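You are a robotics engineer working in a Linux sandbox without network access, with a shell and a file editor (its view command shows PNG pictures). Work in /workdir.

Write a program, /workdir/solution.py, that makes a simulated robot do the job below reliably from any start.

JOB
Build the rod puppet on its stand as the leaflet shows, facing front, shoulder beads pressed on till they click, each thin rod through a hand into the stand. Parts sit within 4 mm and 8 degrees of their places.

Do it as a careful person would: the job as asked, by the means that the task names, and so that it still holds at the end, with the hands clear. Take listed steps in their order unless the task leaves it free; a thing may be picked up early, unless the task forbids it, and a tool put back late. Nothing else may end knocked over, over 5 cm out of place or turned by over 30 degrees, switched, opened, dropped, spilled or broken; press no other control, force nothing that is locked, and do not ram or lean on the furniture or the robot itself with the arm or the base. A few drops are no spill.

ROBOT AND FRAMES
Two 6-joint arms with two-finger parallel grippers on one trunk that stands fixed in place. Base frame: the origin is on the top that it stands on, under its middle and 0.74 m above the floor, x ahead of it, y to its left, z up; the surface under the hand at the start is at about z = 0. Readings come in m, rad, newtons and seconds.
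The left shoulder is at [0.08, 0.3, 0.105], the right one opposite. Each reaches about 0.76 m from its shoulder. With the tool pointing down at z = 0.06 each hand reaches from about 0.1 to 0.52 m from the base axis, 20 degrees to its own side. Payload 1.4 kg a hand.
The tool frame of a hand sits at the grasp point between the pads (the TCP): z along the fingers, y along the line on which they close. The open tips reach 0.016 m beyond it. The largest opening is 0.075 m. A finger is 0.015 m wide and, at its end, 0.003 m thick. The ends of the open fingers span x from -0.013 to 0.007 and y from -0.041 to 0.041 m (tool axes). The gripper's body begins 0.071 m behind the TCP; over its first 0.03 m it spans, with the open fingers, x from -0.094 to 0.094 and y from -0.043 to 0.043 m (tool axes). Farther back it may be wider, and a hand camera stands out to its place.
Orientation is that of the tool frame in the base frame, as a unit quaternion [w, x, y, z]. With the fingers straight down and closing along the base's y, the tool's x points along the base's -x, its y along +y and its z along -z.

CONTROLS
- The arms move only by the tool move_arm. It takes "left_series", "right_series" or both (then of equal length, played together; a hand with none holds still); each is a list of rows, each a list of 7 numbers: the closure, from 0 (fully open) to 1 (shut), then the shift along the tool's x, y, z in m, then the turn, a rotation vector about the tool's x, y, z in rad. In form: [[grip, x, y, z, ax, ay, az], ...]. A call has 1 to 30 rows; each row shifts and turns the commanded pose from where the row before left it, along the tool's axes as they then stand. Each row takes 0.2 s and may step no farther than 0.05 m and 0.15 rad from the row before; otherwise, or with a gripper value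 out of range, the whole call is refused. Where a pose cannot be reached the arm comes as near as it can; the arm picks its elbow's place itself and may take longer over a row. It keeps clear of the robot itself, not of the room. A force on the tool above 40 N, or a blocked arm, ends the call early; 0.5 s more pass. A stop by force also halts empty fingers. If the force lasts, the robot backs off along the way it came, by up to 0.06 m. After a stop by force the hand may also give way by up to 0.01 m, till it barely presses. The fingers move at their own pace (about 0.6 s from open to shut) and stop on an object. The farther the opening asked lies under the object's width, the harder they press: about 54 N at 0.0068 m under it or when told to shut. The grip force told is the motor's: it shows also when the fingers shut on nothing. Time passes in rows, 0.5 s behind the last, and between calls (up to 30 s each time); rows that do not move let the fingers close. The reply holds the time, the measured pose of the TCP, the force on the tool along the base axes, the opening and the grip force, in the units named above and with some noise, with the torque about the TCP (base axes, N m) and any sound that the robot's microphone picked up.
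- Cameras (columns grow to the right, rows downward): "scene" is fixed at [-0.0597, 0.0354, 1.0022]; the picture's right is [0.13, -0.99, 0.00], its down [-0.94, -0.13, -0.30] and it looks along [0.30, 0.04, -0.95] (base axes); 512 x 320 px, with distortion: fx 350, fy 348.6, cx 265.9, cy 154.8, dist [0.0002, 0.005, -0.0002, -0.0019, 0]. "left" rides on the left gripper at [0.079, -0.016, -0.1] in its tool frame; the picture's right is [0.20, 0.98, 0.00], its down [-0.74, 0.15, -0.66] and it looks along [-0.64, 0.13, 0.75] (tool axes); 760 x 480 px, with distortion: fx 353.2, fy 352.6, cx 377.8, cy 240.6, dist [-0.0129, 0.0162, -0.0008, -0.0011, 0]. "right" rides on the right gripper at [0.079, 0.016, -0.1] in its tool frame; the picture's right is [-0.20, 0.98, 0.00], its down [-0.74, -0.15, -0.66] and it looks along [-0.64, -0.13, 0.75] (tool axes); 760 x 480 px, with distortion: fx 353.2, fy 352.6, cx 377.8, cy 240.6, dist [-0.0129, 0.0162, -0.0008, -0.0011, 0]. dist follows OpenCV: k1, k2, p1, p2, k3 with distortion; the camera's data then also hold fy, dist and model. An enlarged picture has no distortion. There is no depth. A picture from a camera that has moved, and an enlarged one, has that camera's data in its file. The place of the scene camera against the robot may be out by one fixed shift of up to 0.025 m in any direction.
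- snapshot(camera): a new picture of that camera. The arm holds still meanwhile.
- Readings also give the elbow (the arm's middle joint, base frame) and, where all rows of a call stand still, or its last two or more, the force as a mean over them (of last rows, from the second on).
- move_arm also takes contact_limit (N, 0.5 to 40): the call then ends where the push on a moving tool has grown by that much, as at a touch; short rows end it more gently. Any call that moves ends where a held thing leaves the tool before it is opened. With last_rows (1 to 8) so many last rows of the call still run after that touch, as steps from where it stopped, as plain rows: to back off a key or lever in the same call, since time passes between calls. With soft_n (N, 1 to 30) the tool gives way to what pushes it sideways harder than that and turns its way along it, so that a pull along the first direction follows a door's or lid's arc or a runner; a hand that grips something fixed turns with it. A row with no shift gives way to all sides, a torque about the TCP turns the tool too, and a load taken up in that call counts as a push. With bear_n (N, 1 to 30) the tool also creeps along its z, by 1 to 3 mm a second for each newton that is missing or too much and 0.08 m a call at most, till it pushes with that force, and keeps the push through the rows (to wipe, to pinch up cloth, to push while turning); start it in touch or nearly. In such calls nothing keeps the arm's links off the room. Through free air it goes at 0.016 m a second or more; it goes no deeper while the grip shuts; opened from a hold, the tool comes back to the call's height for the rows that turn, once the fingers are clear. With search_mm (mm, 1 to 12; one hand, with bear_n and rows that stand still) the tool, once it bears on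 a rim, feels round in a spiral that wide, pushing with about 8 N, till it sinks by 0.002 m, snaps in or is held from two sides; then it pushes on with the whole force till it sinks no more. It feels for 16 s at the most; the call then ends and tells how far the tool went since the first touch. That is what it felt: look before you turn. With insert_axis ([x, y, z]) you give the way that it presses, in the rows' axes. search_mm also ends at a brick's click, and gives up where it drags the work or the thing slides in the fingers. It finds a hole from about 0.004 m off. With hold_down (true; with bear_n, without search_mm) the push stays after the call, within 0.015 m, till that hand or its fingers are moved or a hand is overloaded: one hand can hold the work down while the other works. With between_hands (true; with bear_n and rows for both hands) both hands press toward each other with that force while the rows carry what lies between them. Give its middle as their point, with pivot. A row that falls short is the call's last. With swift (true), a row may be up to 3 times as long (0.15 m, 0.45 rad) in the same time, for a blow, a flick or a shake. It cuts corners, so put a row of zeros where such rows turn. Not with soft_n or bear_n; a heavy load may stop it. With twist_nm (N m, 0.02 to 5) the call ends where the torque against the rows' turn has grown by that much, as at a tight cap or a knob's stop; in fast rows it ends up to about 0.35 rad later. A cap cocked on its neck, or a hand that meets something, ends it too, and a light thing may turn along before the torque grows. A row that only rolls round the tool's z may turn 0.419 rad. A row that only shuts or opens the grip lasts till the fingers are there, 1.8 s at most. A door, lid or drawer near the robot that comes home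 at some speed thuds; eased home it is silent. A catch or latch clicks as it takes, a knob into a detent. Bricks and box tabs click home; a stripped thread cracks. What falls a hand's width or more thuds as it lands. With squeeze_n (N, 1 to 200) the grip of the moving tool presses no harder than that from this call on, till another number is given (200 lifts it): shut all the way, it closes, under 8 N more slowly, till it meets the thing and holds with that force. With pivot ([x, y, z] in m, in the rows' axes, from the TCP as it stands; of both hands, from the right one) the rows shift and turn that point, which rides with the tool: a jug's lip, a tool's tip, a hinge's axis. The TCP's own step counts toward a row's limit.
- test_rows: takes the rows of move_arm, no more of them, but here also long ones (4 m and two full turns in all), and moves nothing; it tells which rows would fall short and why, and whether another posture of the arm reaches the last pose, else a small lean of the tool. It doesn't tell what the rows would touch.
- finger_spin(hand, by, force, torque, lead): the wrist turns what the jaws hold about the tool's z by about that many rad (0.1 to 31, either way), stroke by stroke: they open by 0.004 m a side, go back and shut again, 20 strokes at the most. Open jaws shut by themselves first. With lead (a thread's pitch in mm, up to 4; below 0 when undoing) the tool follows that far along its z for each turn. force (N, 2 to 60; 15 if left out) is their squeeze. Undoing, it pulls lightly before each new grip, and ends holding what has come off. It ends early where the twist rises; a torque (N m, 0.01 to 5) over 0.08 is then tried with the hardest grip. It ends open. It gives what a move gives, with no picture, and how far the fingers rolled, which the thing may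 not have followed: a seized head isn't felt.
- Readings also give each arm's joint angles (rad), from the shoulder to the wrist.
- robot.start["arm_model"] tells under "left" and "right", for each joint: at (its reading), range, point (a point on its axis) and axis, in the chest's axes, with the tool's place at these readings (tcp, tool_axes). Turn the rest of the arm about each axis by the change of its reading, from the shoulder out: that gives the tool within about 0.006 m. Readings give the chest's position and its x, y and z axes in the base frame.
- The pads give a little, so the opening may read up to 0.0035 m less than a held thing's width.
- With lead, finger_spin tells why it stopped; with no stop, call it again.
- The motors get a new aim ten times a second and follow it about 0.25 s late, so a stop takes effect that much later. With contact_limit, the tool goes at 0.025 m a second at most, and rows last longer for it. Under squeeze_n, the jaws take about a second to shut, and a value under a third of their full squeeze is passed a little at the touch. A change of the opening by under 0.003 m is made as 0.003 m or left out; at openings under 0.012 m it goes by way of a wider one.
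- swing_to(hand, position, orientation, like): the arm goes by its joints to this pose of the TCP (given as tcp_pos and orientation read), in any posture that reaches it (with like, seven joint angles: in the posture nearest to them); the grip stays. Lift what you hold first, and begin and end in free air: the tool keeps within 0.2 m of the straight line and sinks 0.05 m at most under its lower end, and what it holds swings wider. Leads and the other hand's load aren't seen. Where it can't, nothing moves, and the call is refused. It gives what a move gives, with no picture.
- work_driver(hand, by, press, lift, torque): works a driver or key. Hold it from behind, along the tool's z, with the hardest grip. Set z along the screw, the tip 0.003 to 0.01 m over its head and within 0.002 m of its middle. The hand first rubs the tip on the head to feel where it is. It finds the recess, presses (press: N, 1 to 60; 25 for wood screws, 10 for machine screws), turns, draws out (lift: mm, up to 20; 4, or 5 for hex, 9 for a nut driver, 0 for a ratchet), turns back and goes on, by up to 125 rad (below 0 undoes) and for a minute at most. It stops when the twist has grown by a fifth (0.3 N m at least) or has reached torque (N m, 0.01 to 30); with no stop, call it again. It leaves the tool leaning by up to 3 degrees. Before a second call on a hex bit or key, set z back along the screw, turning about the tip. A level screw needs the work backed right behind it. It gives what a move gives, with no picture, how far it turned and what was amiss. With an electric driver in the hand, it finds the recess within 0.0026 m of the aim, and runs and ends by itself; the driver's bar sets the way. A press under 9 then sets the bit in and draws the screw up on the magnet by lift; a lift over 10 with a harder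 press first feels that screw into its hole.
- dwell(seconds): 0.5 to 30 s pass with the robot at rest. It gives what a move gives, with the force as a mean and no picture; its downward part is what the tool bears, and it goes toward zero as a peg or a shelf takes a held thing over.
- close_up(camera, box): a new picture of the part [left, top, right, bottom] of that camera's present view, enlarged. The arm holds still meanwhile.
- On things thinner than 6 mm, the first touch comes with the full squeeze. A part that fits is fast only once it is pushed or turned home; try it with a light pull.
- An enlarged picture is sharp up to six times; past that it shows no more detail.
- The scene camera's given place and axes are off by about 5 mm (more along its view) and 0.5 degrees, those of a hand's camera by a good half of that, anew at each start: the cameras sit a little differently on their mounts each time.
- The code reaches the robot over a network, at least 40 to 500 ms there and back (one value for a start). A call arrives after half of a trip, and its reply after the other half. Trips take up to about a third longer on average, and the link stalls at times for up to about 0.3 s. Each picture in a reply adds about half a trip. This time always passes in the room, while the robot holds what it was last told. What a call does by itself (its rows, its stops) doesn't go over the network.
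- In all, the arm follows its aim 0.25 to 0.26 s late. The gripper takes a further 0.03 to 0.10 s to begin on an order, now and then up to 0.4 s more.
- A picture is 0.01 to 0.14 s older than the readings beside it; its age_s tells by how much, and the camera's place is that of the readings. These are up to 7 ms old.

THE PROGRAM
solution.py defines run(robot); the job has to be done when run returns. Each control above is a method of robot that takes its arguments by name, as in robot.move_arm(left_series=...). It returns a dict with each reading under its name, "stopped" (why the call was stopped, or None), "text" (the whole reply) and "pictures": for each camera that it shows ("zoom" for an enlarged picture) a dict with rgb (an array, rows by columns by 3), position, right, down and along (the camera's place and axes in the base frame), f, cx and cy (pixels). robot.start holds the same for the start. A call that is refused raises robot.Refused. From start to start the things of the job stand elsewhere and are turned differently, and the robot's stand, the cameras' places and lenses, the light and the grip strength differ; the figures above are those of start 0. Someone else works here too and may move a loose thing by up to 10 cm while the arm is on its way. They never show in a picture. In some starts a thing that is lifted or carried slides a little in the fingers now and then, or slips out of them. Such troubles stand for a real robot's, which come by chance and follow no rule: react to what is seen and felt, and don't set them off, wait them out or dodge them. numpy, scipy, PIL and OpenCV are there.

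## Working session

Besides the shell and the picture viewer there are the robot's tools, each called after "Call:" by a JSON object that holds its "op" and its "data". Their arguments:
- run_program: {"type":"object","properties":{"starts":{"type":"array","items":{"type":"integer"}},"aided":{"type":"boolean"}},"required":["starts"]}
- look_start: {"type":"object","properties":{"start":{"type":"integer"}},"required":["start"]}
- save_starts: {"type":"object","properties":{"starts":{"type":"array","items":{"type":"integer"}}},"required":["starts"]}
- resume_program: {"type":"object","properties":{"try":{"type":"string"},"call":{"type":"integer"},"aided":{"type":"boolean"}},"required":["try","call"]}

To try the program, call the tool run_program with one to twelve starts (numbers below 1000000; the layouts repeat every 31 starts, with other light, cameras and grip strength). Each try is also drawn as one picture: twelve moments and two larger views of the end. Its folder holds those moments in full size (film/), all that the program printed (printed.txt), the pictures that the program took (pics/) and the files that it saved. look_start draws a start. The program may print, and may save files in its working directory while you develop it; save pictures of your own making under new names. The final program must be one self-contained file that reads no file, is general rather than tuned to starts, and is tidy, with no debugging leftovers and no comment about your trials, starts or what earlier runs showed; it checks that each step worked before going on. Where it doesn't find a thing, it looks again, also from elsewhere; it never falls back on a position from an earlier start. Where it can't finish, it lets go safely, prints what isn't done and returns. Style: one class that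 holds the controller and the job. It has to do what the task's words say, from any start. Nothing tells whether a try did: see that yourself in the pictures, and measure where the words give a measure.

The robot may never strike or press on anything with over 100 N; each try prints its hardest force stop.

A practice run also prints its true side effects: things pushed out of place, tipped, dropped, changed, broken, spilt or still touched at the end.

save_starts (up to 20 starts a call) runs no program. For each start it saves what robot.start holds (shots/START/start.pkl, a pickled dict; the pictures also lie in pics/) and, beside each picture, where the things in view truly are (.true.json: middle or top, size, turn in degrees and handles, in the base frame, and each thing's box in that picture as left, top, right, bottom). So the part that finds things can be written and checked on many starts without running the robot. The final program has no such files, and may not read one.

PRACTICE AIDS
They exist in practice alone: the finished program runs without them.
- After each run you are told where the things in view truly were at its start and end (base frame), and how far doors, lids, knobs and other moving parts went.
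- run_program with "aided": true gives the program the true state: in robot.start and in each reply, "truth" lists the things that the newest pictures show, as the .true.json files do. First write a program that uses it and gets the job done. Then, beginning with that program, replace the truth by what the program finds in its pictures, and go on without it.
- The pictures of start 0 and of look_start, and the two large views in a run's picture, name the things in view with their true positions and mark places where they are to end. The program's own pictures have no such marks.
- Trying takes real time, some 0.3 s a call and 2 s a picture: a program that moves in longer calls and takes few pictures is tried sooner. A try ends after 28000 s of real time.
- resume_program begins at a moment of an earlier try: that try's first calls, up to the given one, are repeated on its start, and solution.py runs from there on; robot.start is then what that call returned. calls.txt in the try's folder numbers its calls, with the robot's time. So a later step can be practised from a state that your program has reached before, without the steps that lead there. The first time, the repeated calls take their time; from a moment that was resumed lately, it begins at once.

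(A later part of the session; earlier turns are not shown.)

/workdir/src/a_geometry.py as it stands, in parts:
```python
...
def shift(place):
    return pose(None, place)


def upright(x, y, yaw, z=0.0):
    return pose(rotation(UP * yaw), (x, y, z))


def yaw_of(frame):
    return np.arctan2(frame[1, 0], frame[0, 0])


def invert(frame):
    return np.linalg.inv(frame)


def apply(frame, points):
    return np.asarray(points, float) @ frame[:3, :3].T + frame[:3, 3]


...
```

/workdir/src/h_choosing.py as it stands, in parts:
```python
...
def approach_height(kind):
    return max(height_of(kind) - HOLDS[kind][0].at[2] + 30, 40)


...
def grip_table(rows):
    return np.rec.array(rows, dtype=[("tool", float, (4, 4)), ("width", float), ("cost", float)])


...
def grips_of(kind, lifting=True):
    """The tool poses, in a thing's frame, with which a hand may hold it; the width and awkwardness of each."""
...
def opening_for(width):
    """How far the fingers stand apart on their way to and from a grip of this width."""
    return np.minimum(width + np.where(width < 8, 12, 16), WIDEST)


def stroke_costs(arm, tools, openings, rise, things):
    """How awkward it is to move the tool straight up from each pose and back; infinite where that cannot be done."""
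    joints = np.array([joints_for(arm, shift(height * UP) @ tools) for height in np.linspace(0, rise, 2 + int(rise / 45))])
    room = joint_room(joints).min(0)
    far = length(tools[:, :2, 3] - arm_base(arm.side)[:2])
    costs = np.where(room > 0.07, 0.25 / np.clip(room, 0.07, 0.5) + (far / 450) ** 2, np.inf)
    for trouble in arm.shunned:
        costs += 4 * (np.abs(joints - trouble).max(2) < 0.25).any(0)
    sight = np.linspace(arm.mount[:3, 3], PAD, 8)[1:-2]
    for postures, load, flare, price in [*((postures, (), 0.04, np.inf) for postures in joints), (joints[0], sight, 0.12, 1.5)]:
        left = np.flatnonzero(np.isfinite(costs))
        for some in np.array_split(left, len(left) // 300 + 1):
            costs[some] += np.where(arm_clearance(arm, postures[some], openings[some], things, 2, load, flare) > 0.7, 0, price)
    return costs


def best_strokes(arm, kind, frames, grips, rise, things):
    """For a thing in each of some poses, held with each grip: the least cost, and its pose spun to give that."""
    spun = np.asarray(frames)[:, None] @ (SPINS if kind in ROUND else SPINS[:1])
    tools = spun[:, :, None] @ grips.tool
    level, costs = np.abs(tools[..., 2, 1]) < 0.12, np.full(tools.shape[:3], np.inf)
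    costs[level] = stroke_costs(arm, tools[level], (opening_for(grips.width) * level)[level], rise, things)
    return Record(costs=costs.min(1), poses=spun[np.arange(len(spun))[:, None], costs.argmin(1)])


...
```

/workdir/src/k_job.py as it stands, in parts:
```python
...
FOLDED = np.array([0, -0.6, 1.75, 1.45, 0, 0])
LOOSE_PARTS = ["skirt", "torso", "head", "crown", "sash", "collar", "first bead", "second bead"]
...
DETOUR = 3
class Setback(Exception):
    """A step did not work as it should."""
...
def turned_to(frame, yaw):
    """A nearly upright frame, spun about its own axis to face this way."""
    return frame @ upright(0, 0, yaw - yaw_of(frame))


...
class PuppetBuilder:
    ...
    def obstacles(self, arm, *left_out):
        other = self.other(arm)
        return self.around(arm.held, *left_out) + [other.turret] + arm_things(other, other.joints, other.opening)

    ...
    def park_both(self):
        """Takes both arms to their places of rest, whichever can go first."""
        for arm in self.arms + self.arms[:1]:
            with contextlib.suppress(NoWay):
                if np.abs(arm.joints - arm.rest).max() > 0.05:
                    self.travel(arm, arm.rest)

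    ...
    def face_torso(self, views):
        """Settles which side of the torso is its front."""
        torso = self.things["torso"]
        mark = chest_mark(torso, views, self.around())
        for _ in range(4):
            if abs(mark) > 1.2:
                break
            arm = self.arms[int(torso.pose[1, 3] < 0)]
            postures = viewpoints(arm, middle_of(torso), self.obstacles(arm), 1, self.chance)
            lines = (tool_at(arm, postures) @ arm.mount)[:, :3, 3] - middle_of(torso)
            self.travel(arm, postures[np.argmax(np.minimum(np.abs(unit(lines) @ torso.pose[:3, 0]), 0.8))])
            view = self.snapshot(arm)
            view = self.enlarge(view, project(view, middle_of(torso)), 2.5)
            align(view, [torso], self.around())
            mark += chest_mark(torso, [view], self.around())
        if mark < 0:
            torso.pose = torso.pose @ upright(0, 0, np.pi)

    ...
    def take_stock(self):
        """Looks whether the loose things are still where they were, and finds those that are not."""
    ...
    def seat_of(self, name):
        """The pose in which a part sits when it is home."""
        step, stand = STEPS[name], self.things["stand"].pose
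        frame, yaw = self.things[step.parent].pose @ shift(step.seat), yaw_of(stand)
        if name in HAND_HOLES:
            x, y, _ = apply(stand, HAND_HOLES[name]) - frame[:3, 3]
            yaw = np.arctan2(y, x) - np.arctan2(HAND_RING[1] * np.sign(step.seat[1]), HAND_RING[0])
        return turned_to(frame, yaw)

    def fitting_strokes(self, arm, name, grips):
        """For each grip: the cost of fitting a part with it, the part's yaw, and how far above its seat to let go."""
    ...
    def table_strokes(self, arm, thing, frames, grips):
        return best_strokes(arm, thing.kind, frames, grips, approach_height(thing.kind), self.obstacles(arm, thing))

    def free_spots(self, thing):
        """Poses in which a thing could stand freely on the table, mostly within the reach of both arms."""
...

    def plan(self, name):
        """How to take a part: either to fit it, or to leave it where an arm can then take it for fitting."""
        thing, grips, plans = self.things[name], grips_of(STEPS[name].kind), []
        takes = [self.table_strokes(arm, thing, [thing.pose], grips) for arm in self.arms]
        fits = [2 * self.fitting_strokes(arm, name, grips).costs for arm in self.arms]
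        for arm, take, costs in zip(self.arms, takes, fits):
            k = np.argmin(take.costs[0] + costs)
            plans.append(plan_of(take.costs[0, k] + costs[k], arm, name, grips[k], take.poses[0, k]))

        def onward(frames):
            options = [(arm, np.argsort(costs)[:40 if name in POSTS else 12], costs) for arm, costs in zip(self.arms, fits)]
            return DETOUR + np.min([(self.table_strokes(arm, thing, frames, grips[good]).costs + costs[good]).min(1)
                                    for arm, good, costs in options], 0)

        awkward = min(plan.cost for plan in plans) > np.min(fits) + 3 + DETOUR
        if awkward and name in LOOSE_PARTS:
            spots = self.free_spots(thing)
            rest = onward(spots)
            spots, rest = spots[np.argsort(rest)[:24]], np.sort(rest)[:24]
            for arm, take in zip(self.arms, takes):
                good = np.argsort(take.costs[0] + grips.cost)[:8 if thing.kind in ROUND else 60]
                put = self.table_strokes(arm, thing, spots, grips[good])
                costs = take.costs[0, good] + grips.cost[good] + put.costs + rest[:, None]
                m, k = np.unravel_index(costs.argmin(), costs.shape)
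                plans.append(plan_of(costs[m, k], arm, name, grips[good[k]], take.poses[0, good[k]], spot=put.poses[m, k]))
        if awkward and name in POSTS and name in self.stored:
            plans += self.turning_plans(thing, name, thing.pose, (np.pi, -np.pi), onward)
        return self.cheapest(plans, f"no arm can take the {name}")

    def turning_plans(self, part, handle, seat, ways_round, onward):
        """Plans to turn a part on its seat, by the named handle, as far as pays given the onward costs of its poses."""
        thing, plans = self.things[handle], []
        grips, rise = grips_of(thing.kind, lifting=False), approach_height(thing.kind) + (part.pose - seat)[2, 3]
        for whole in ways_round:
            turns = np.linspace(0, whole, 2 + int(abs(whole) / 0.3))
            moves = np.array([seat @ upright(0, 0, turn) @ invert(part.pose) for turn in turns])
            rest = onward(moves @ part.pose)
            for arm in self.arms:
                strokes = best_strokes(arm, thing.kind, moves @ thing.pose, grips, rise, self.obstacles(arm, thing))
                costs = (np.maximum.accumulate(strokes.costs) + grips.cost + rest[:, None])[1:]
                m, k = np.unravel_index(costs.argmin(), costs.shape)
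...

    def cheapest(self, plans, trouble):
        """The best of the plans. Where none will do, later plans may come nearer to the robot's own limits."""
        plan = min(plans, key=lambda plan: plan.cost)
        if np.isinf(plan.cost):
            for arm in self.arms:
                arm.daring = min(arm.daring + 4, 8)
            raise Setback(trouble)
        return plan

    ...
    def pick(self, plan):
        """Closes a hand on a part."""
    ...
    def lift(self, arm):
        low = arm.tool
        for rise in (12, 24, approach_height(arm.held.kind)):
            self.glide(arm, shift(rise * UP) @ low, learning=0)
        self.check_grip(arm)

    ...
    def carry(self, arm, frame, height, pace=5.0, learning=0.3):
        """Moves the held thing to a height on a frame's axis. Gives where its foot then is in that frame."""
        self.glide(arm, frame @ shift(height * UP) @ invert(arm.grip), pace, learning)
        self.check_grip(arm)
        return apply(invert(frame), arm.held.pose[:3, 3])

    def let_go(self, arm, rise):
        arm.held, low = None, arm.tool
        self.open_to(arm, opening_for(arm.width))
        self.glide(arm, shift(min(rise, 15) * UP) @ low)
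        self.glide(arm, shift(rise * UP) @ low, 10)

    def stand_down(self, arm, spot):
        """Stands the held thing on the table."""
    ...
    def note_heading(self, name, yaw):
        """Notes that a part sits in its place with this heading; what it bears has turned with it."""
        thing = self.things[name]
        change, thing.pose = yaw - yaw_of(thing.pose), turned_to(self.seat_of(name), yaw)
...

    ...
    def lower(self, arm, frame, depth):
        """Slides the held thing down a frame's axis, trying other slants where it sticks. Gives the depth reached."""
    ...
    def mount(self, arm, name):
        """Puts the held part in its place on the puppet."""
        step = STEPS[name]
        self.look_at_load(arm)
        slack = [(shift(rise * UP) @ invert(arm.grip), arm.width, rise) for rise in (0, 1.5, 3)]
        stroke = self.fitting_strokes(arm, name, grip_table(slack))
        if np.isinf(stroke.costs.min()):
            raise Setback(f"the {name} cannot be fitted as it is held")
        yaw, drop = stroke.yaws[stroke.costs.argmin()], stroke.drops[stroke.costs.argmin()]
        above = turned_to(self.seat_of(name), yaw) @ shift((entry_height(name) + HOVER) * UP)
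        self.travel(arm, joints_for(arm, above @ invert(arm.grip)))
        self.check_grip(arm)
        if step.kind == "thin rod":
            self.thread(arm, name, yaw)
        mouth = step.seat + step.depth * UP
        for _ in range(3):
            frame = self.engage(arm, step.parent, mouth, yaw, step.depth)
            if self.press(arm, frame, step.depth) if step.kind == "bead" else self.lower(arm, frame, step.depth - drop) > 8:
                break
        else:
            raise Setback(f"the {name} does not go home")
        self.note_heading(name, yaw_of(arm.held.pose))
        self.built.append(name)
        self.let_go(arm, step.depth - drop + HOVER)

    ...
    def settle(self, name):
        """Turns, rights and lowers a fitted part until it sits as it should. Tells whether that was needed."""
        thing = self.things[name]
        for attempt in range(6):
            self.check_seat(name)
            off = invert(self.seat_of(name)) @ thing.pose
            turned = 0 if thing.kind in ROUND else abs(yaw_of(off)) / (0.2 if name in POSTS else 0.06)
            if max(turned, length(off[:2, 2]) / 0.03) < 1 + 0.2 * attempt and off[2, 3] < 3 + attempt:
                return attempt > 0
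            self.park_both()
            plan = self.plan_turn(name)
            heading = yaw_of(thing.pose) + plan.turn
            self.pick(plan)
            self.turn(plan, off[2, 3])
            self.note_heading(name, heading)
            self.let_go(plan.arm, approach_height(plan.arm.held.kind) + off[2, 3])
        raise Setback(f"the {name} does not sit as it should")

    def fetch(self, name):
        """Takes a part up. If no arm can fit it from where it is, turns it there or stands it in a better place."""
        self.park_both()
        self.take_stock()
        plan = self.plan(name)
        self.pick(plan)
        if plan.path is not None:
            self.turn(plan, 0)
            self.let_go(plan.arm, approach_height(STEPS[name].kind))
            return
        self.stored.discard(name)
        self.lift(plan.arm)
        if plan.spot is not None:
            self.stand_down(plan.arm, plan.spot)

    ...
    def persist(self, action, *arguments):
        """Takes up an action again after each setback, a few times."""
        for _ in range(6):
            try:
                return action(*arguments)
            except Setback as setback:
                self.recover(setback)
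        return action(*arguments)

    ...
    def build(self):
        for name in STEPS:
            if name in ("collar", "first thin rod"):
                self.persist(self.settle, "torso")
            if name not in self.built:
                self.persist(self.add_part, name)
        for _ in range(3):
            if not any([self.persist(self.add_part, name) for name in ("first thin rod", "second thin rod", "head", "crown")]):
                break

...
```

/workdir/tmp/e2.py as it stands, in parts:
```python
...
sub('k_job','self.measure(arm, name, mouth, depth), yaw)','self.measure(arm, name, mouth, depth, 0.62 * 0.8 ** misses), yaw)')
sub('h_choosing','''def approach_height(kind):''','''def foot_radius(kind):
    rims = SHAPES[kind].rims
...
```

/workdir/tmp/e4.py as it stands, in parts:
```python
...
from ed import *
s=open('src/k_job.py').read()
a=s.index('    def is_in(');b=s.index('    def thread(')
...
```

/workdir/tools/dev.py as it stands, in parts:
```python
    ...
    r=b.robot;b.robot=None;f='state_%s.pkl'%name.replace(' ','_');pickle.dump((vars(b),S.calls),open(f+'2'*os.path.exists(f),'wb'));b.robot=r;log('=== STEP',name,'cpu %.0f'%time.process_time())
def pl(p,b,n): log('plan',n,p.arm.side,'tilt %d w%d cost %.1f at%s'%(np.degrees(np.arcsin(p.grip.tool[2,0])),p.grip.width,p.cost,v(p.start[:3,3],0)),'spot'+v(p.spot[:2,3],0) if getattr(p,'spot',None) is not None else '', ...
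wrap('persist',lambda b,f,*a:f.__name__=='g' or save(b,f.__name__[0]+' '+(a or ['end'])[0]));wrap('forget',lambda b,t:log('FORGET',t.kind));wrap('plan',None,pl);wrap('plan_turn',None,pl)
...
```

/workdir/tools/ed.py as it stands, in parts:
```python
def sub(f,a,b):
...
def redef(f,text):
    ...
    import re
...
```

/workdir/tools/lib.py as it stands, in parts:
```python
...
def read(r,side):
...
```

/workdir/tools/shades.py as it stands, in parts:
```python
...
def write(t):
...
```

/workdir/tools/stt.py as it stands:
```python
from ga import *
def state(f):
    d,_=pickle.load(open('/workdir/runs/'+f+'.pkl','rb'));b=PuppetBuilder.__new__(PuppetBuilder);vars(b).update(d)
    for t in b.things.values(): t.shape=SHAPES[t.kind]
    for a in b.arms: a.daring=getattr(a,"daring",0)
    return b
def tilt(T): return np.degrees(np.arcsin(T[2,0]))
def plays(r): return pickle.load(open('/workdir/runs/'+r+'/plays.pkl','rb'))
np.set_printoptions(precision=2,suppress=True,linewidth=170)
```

```bash
cd /workdir; export OPENBLAS_NUM_THREADS=1; python - <<'E'
import sys;sys.path.insert(0,'tools')
from ed import *
s=open('src/k_job.py').read()
a=s.index('    def plan(self, name):');b=s.index('    def cheapest')
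s=s[:a]+'''    def plan(self, name):
        """How to take a part for fitting or, where that would be awkward, how to make it easier first."""
        thing, grips, plans = self.things[name], grips_of(STEPS[name].kind), []
        takes = [self.table_strokes(arm, thing, [thing.pose], grips) for arm in self.arms]
        fits = [2 * self.fitting_strokes(arm, name, grips).costs for arm in self.arms]
        for arm, take, costs in zip(self.arms, takes, fits):
            k = np.argmin(take.costs[0] + costs)
            plans.append(plan_of(take.costs[0, k] + costs[k], arm, name, grips[k], take.poses[0, k]))

        def costs_from(frames):
            options = [(arm, np.argsort(costs)[:40 if name in POSTS else 12], costs) for arm, costs in zip(self.arms, fits)]
            return DETOUR + np.min([(self.table_strokes(arm, thing, frames, grips[good]).costs + costs[good]).min(1)
                                    for arm, good, costs in options], 0)

        def costs_with_torso_at(frames):
            heading, costs = yaw_of(self.things["torso"].pose), []
            for frame in frames:
                self.note_heading("torso", yaw_of(frame))
                costs.append(np.min([take.costs[0] + 2 * self.fitting_strokes(arm, name, grips).costs
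                                     for arm, take in zip(self.arms, takes)]))
            self.note_heading("torso", heading)
            return DETOUR + np.array(costs)

        least = min(plan.cost for plan in plans)
        if least > np.min(fits) + 3 + DETOUR:
            if name in LOOSE_PARTS:
                plans += self.moving_plans(name, takes, costs_from)
            elif name in POSTS and name in self.stored:
                plans += self.turning_plans(name, thing.pose, (np.pi, -np.pi), costs_from)
        if least > 6 + DETOUR and STEPS[name].parent == "torso":
            plans += self.turning_plans("torso", self.things["torso"].pose, (1.1, -1.1), costs_with_torso_at)
        return self.cheapest(plans, f"no arm can take the {name}")

    def moving_plans(self, name, takes, onward):
        """Plans to stand a part elsewhere on the table, given the strokes that take it and the onward costs of its poses."""
        thing, grips, plans = self.things[name], grips_of(STEPS[name].kind), []
        spots = self.free_spots(thing)
        rest = onward(spots)
        spots, rest = spots[np.argsort(rest)[:24]], np.sort(rest)[:24]
        for arm, take in zip(self.arms, takes):
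            good = np.argsort(take.costs[0] + grips.cost)[:8 if thing.kind in ROUND else 60]
            put = self.table_strokes(arm, thing, spots, grips[good])
            costs = take.costs[0, good] + grips.cost[good] + put.costs + rest[:, None]
            m, k = np.unravel_index(costs.argmin(), costs.shape)
            plans.append(plan_of(costs[m, k], arm, name, grips[good[k]], take.poses[0, good[k]], spot=put.poses[m, k]))
        return plans

    def turning_plans(self, name, seat, ways_round, onward):
        """Plans to turn a part on its seat, by a bead if it bears one, as far as pays given the onward costs of its poses."""
        part, plans = self.things[name], []
        beads = [n for n in self.built if STEPS[n].kind == "bead" and STEPS[n].parent == name]
        for whole in ways_round:
            turns = np.linspace(0, whole, 2 + int(abs(whole) / 0.3))
            moves = np.array([seat @ upright(0, 0, turn) @ invert(part.pose) for turn in turns])
            rest = onward(moves @ part.pose)
            for arm, handle in itertools.product(self.arms, beads or [name]):
                thing = self.things[handle]
                grips, rise = grips_of(thing.kind, lifting=False), approach_height(thing.kind) + (part.pose - seat)[2, 3]
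                strokes = best_strokes(arm, thing.kind, moves @ thing.pose, grips, rise, self.obstacles(arm, thing))
                costs = (np.maximum.accumulate(strokes.costs) + grips.cost + rest[:, None])[1:]
                m, k = np.unravel_index(costs.argmin(), costs.shape)
                start = invert(moves[0]) @ strokes.poses[0, k]
                turn = Record(name=name, path=moves[1:m + 2] @ start, heading=yaw_of(part.pose) + turns[m + 1])
                plans.append(plan_of(costs[m, k], arm, handle, grips[k], start, turn=turn))
        return plans

    def plan_turn(self, name):
        """How to take a fitted part so as to right it and turn it towards its proper heading."""
        part, seat = self.things[name], self.seat_of(name)
        angle = 0 if part.kind in ROUND else yaw_of(invert(part.pose) @ seat)
        ways_round = [angle, angle - 2 * np.pi * np.sign(angle)][:1 + (abs(angle) > 2.4)]

        def onward(frames):
            left = np.abs([yaw_of(invert(frame) @ seat) for frame in frames]) * (part.kind not in ROUND)
            return 4 * left + 3 * (left > 0.01)

        plans = self.turning_plans(name, turned_to(seat, yaw_of(part.pose)), ways_round, onward)
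        return self.cheapest(plans, f"no arm can turn the {name}")

'''+s[b:]
open('src/k_job.py','w').write(s)
redef('k_job','''
def plan_of(cost, arm, name, grip, start, spot=None, turn=None):
    """A way to take the named thing: to fit it, to stand it on a spot, or to turn a part with it."""
    return Record(cost=cost, arm=arm, name=name, grip=grip, start=start, spot=spot, turn=turn)
''')
redef('k_job','''
    def turn(self, plan, height=0):
        """Leads a part along its plan's path, this high above it, then down onto its seat, and lets go."""
        arm, turn = plan.arm, plan.turn
        self.pick(plan)
        path = shift(apply(arm.held.pose - plan.start, apply(plan.grip.tool, PAD))) @ turn.path
        for frame in [*path, path[-1]]:
            self.carry(arm, frame, height + 0.5, 5)
        if height > 2:
            self.lower(arm, path[-1] @ shift(height * UP), height)
        if turn.name in self.built:
            self.note_heading(turn.name, turn.heading)
        self.let_go(arm, approach_height(arm.held.kind) + height)
''')
sub('k_job','''            plan = self.plan_turn(name)
            heading = yaw_of(thing.pose) + plan.turn
            self.pick(plan)
            self.turn(plan, off[2, 3])
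            self.note_heading(name, heading)
            self.let_go(plan.arm, approach_height(plan.arm.held.kind) + off[2, 3])
''','''            self.turn(self.plan_turn(name), off[2, 3])
''')
redef('k_job','''
    def fetch(self, name):
        """Takes a part up or, if no arm could then fit it, does something that makes this easier."""
        self.park_both()
        self.take_stock()
        plan = self.plan(name)
        if plan.turn:
            return self.turn(plan)
        self.pick(plan)
        self.stored.discard(name)
        self.lift(plan.arm)
        if plan.spot is not None:
            self.stand_down(plan.arm, plan.spot)
''')
sub('k_job','''        if name in HAND_HOLES:
            x, y, _ = apply(stand, HAND_HOLES[name]) - frame[:3, 3]
''','''        if name in HAND_HOLES:
            facing = stand if "collar" in self.built else turned_to(stand, yaw_of(frame))
            x, y, _ = apply(facing, HAND_HOLES[name]) - frame[:3, 3]
''')
sub('k_job','''        """The pose in which a part sits when it is home."""
''','''        """The pose in which a part sits when it is home. Until the collar is on, the arms go by the torso's heading."""
''')
sub('k_job','''        if np.isinf(stroke.costs.min()):
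            raise Setback(f"the {name} cannot be fitted as it is held")
        yaw, drop = stroke.yaws[stroke.costs.argmin()], stroke.drops[stroke.costs.argmin()]
''','''        options = [Record(cost=cost, yaw=yaw, drop=drop) for cost, yaw, drop in zip(stroke.costs, stroke.yaws, stroke.drops)]
        best = self.cheapest(options, f"the {name} cannot be fitted as it is held")
        yaw, drop = best.yaw, best.drop
''')
sub('k_job','''later plans may come nearer to the robot's own limits."""''','''later plans may leave smaller margins."""''')
sub('k_job','''        for name in STEPS:
            if name in ("collar"''','''        for name in STEPS:
            for arm in self.arms:
                arm.daring = 0
            if name in ("collar"''')
sub('k_job','''        for _ in range(4):
            if name in self.built:''','''        for _ in range(6):
            if name in self.built:''')
sub('h_choosing','costs = np.where(room > 0.07, 0.25 / np.clip(room, 0.07, 0.5)','costs = np.where(room > 0.07 - 0.005 * arm.daring, 0.25 / np.clip(room, 0.03, 0.5)')
sub('h_choosing','(opening_for(grips.width) * level)[level]','(opening_for(grips.width) * level)[level] - 0.8 * arm.daring')
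E
sed -i "s/v(getattr(p,'turn',0),2))/'turn %s %.0f'%(p.turn.name,np.degrees(p.turn.heading-yaw_of(b.things[p.turn.name].pose))) if p.turn else '')/" tools/dev.py
cat > tools/tplan3.py <<'E'
"plan all steps offline from the first saved state of runs"
from stt import *
def show(p): return ' %s%d/%d:%.0f'%(p.arm.side[0],round(tilt(p.grip.tool)),p.grip.width,p.cost)
def turn(b,p):
    t=b.things[p.turn.name];o=' turn-%s%d'%(p.turn.name[:3],np.degrees(p.turn.heading-yaw_of(t.pose)))
    if p.turn.name in b.built: b.note_heading(p.turn.name,p.turn.heading)
    else: t.pose=p.turn.path[-1]
    return o
def settle(b,n):
    o='';t=b.things[n]
    while t.kind not in ROUND and abs(yaw_of(invert(t.pose)@b.seat_of(n)))>.01: p=b.plan_turn(n);o+=show(p)+turn(b,p)
    return o
for r in sys.argv[1:]:
    b=state(r+'/state_a_main_rod');o='';t0=time.time()
    for a in b.arms: a.joints=FOLDED+[0.7*SIDES[a.side],0,0,0,0,0]
    for n in STEPS:
        t=b.things[n];o+=' | '+n[:4]
        try:
            if n=='collar': o+=settle(b,'torso')
            for _ in range(3):
                p=b.plan(n);o+=show(p)
                if p.turn: o+=turn(b,p);continue
                if p.spot is None:
                    f=b.fitting_strokes(p.arm,n,grip_table([tuple(p.grip)]));d=f.drops[0];o+=' drop%d'%d if d else '';t.pose=turned_to(b.seat_of(n),f.yaws[0]);break
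                t.pose=p.spot
            b.built.append(n);b.stored.discard(n);o+=settle(b,n)
        except Setback as e: o+=' FAIL'
        t.pose=b.seat_of(n)
    print(r,'%.0fs'%(time.time()-t0),'|'.join(x for x in o.split('|') if len(x.split())>2 or 'FAIL' in x or int(x.split(':')[-1])>8),flush=True)
E
python tools/tplan3.py 021_start33 021_start37 021_start42 019_start4 019_start7 019_start8 > tmp/a.txt & python tools/tplan3.py 019_start9 019_start10 019_start12 019_start13 019_start14 019_start34; wait; cat tmp/a.txt
```

```text
Traceback (most recent call last):
  File "/workdir/tools/tplan3.py", line 29, in <module>
    print(r,'%.0fs'%(time.time()-t0),'|'.join(x for x in o.split('|') if len(x.split())>2 or 'FAIL' in x or int(x.split(':')[-1])>8),flush=True)
                                     ~~~~~~~~^^^^^^^^^^^^^^^^^^^^^^^^^^^^^^^^^^^^^^^^^^^^^^^^^^^^^^^^^^^^^^^^^^^^^^^^^^^^^^^^^^^^^^^
  File "/workdir/tools/tplan3.py", line 29, in <genexpr>
    print(r,'%.0fs'%(time.time()-t0),'|'.join(x for x in o.split('|') if len(x.split())>2 or 'FAIL' in x or int(x.split(':')[-1])>8),flush=True)
                                                                                                            ~~~^^^^^^^^^^^^^^^^^^
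ValueError: invalid literal for int() with base 10: ' '
Traceback (most recent call last):
  File "/workdir/tools/tplan3.py", line 29, in <module>
    print(r,'%.0fs'%(time.time()-t0),'|'.join(x for x in o.split('|') if len(x.split())>2 or 'FAIL' in x or int(x.split(':')[-1])>8),flush=True)
                                     ~~~~~~~~^^^^^^^^^^^^^^^^^^^^^^^^^^^^^^^^^^^^^^^^^^^^^^^^^^^^^^^^^^^^^^^^^^^^^^^^^^^^^^^^^^^^^^^
  File "/workdir/tools/tplan3.py", line 29, in <genexpr>
    print(r,'%.0fs'%(time.time()-t0),'|'.join(x for x in o.split('|') if len(x.split())>2 or 'FAIL' in x or int(x.split(':')[-1])>8),flush=True)
                                                                                                            ~~~^^^^^^^^^^^^^^^^^^
ValueError: invalid literal for int() with base 10: ' '
```

```bash
cd /workdir; ls src tools; wc -l src/*.py; cat tools/tplan3.py
```

```text
src:
a_geometry.py
b_parts.py
c_fitting.py
d_table.py
e_finding.py
f_arm.py
g_planning.py
h_choosing.py
k_job.py

tools:
__pycache__
build.sh
col.py
cover.py
dev.py
ds.py
dv.py
ed.py
errm.py
fits.py
ga.py
judge.py
lg.sh
lib.py
loc.py
mont.py
ovm.py
pfit.py
pfit2.py
prep.py
pv.py
ref.py
replay.py
shades.py
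st.sh
stt.py
tfind.py
tplan.py
tplan2.py
tplan3.py
tr.py
zf.py
   278 src/a_geometry.py
   128 src/b_parts.py
   208 src/c_fitting.py
   112 src/d_table.py
   101 src/e_finding.py
   134 src/f_arm.py
   145 src/g_planning.py
   125 src/h_choosing.py
  1030 src/k_job.py
  2261 total
"plan all steps offline from the first saved state of runs"
from stt import *
def show(p): return ' %s%d/%d:%.0f'%(p.arm.side[0],round(tilt(p.grip.tool)),p.grip.width,p.cost)
def turn(b,p):
    t=b.things[p.turn.name];o=' turn-%s%d'%(p.turn.name[:3],np.degrees(p.turn.heading-yaw_of(t.pose)))
    if p.turn.name in b.built: b.note_heading(p.turn.name,p.turn.heading)
    else: t.pose=p.turn.path[-1]
    return o
def settle(b,n):
    o='';t=b.things[n]
    while t.kind not in ROUND and abs(yaw_of(invert(t.pose)@b.seat_of(n)))>.01: p=b.plan_turn(n);o+=show(p)+turn(b,p)
    return o
for r in sys.argv[1:]:
    b=state(r+'/state_a_main_rod');o='';t0=time.time()
    for a in b.arms: a.joints=FOLDED+[0.7*SIDES[a.side],0,0,0,0,0]
    for n in STEPS:
        t=b.things[n];o+=' | '+n[:4]
        try:
            if n=='collar': o+=settle(b,'torso')
            for _ in range(3):
                p=b.plan(n);o+=show(p)
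                if p.turn: o+=turn(b,p);continue
                if p.spot is None:
                    f=b.fitting_strokes(p.arm,n,grip_table([tuple(p.grip)]));d=f.drops[0];o+=' drop%d'%d if d else '';t.pose=turned_to(b.seat_of(n),f.yaws[0]);break
                t.pose=p.spot
            b.built.append(n);b.stored.discard(n);o+=settle(b,n)
        except Setback as e: o+=' FAIL'
        t.pose=b.seat_of(n)
    print(r,'%.0fs'%(time.time()-t0),'|'.join(x for x in o.split('|') if len(x.split())>2 or 'FAIL' in x or int(x.split(':')[-1])>8),flush=True)
```

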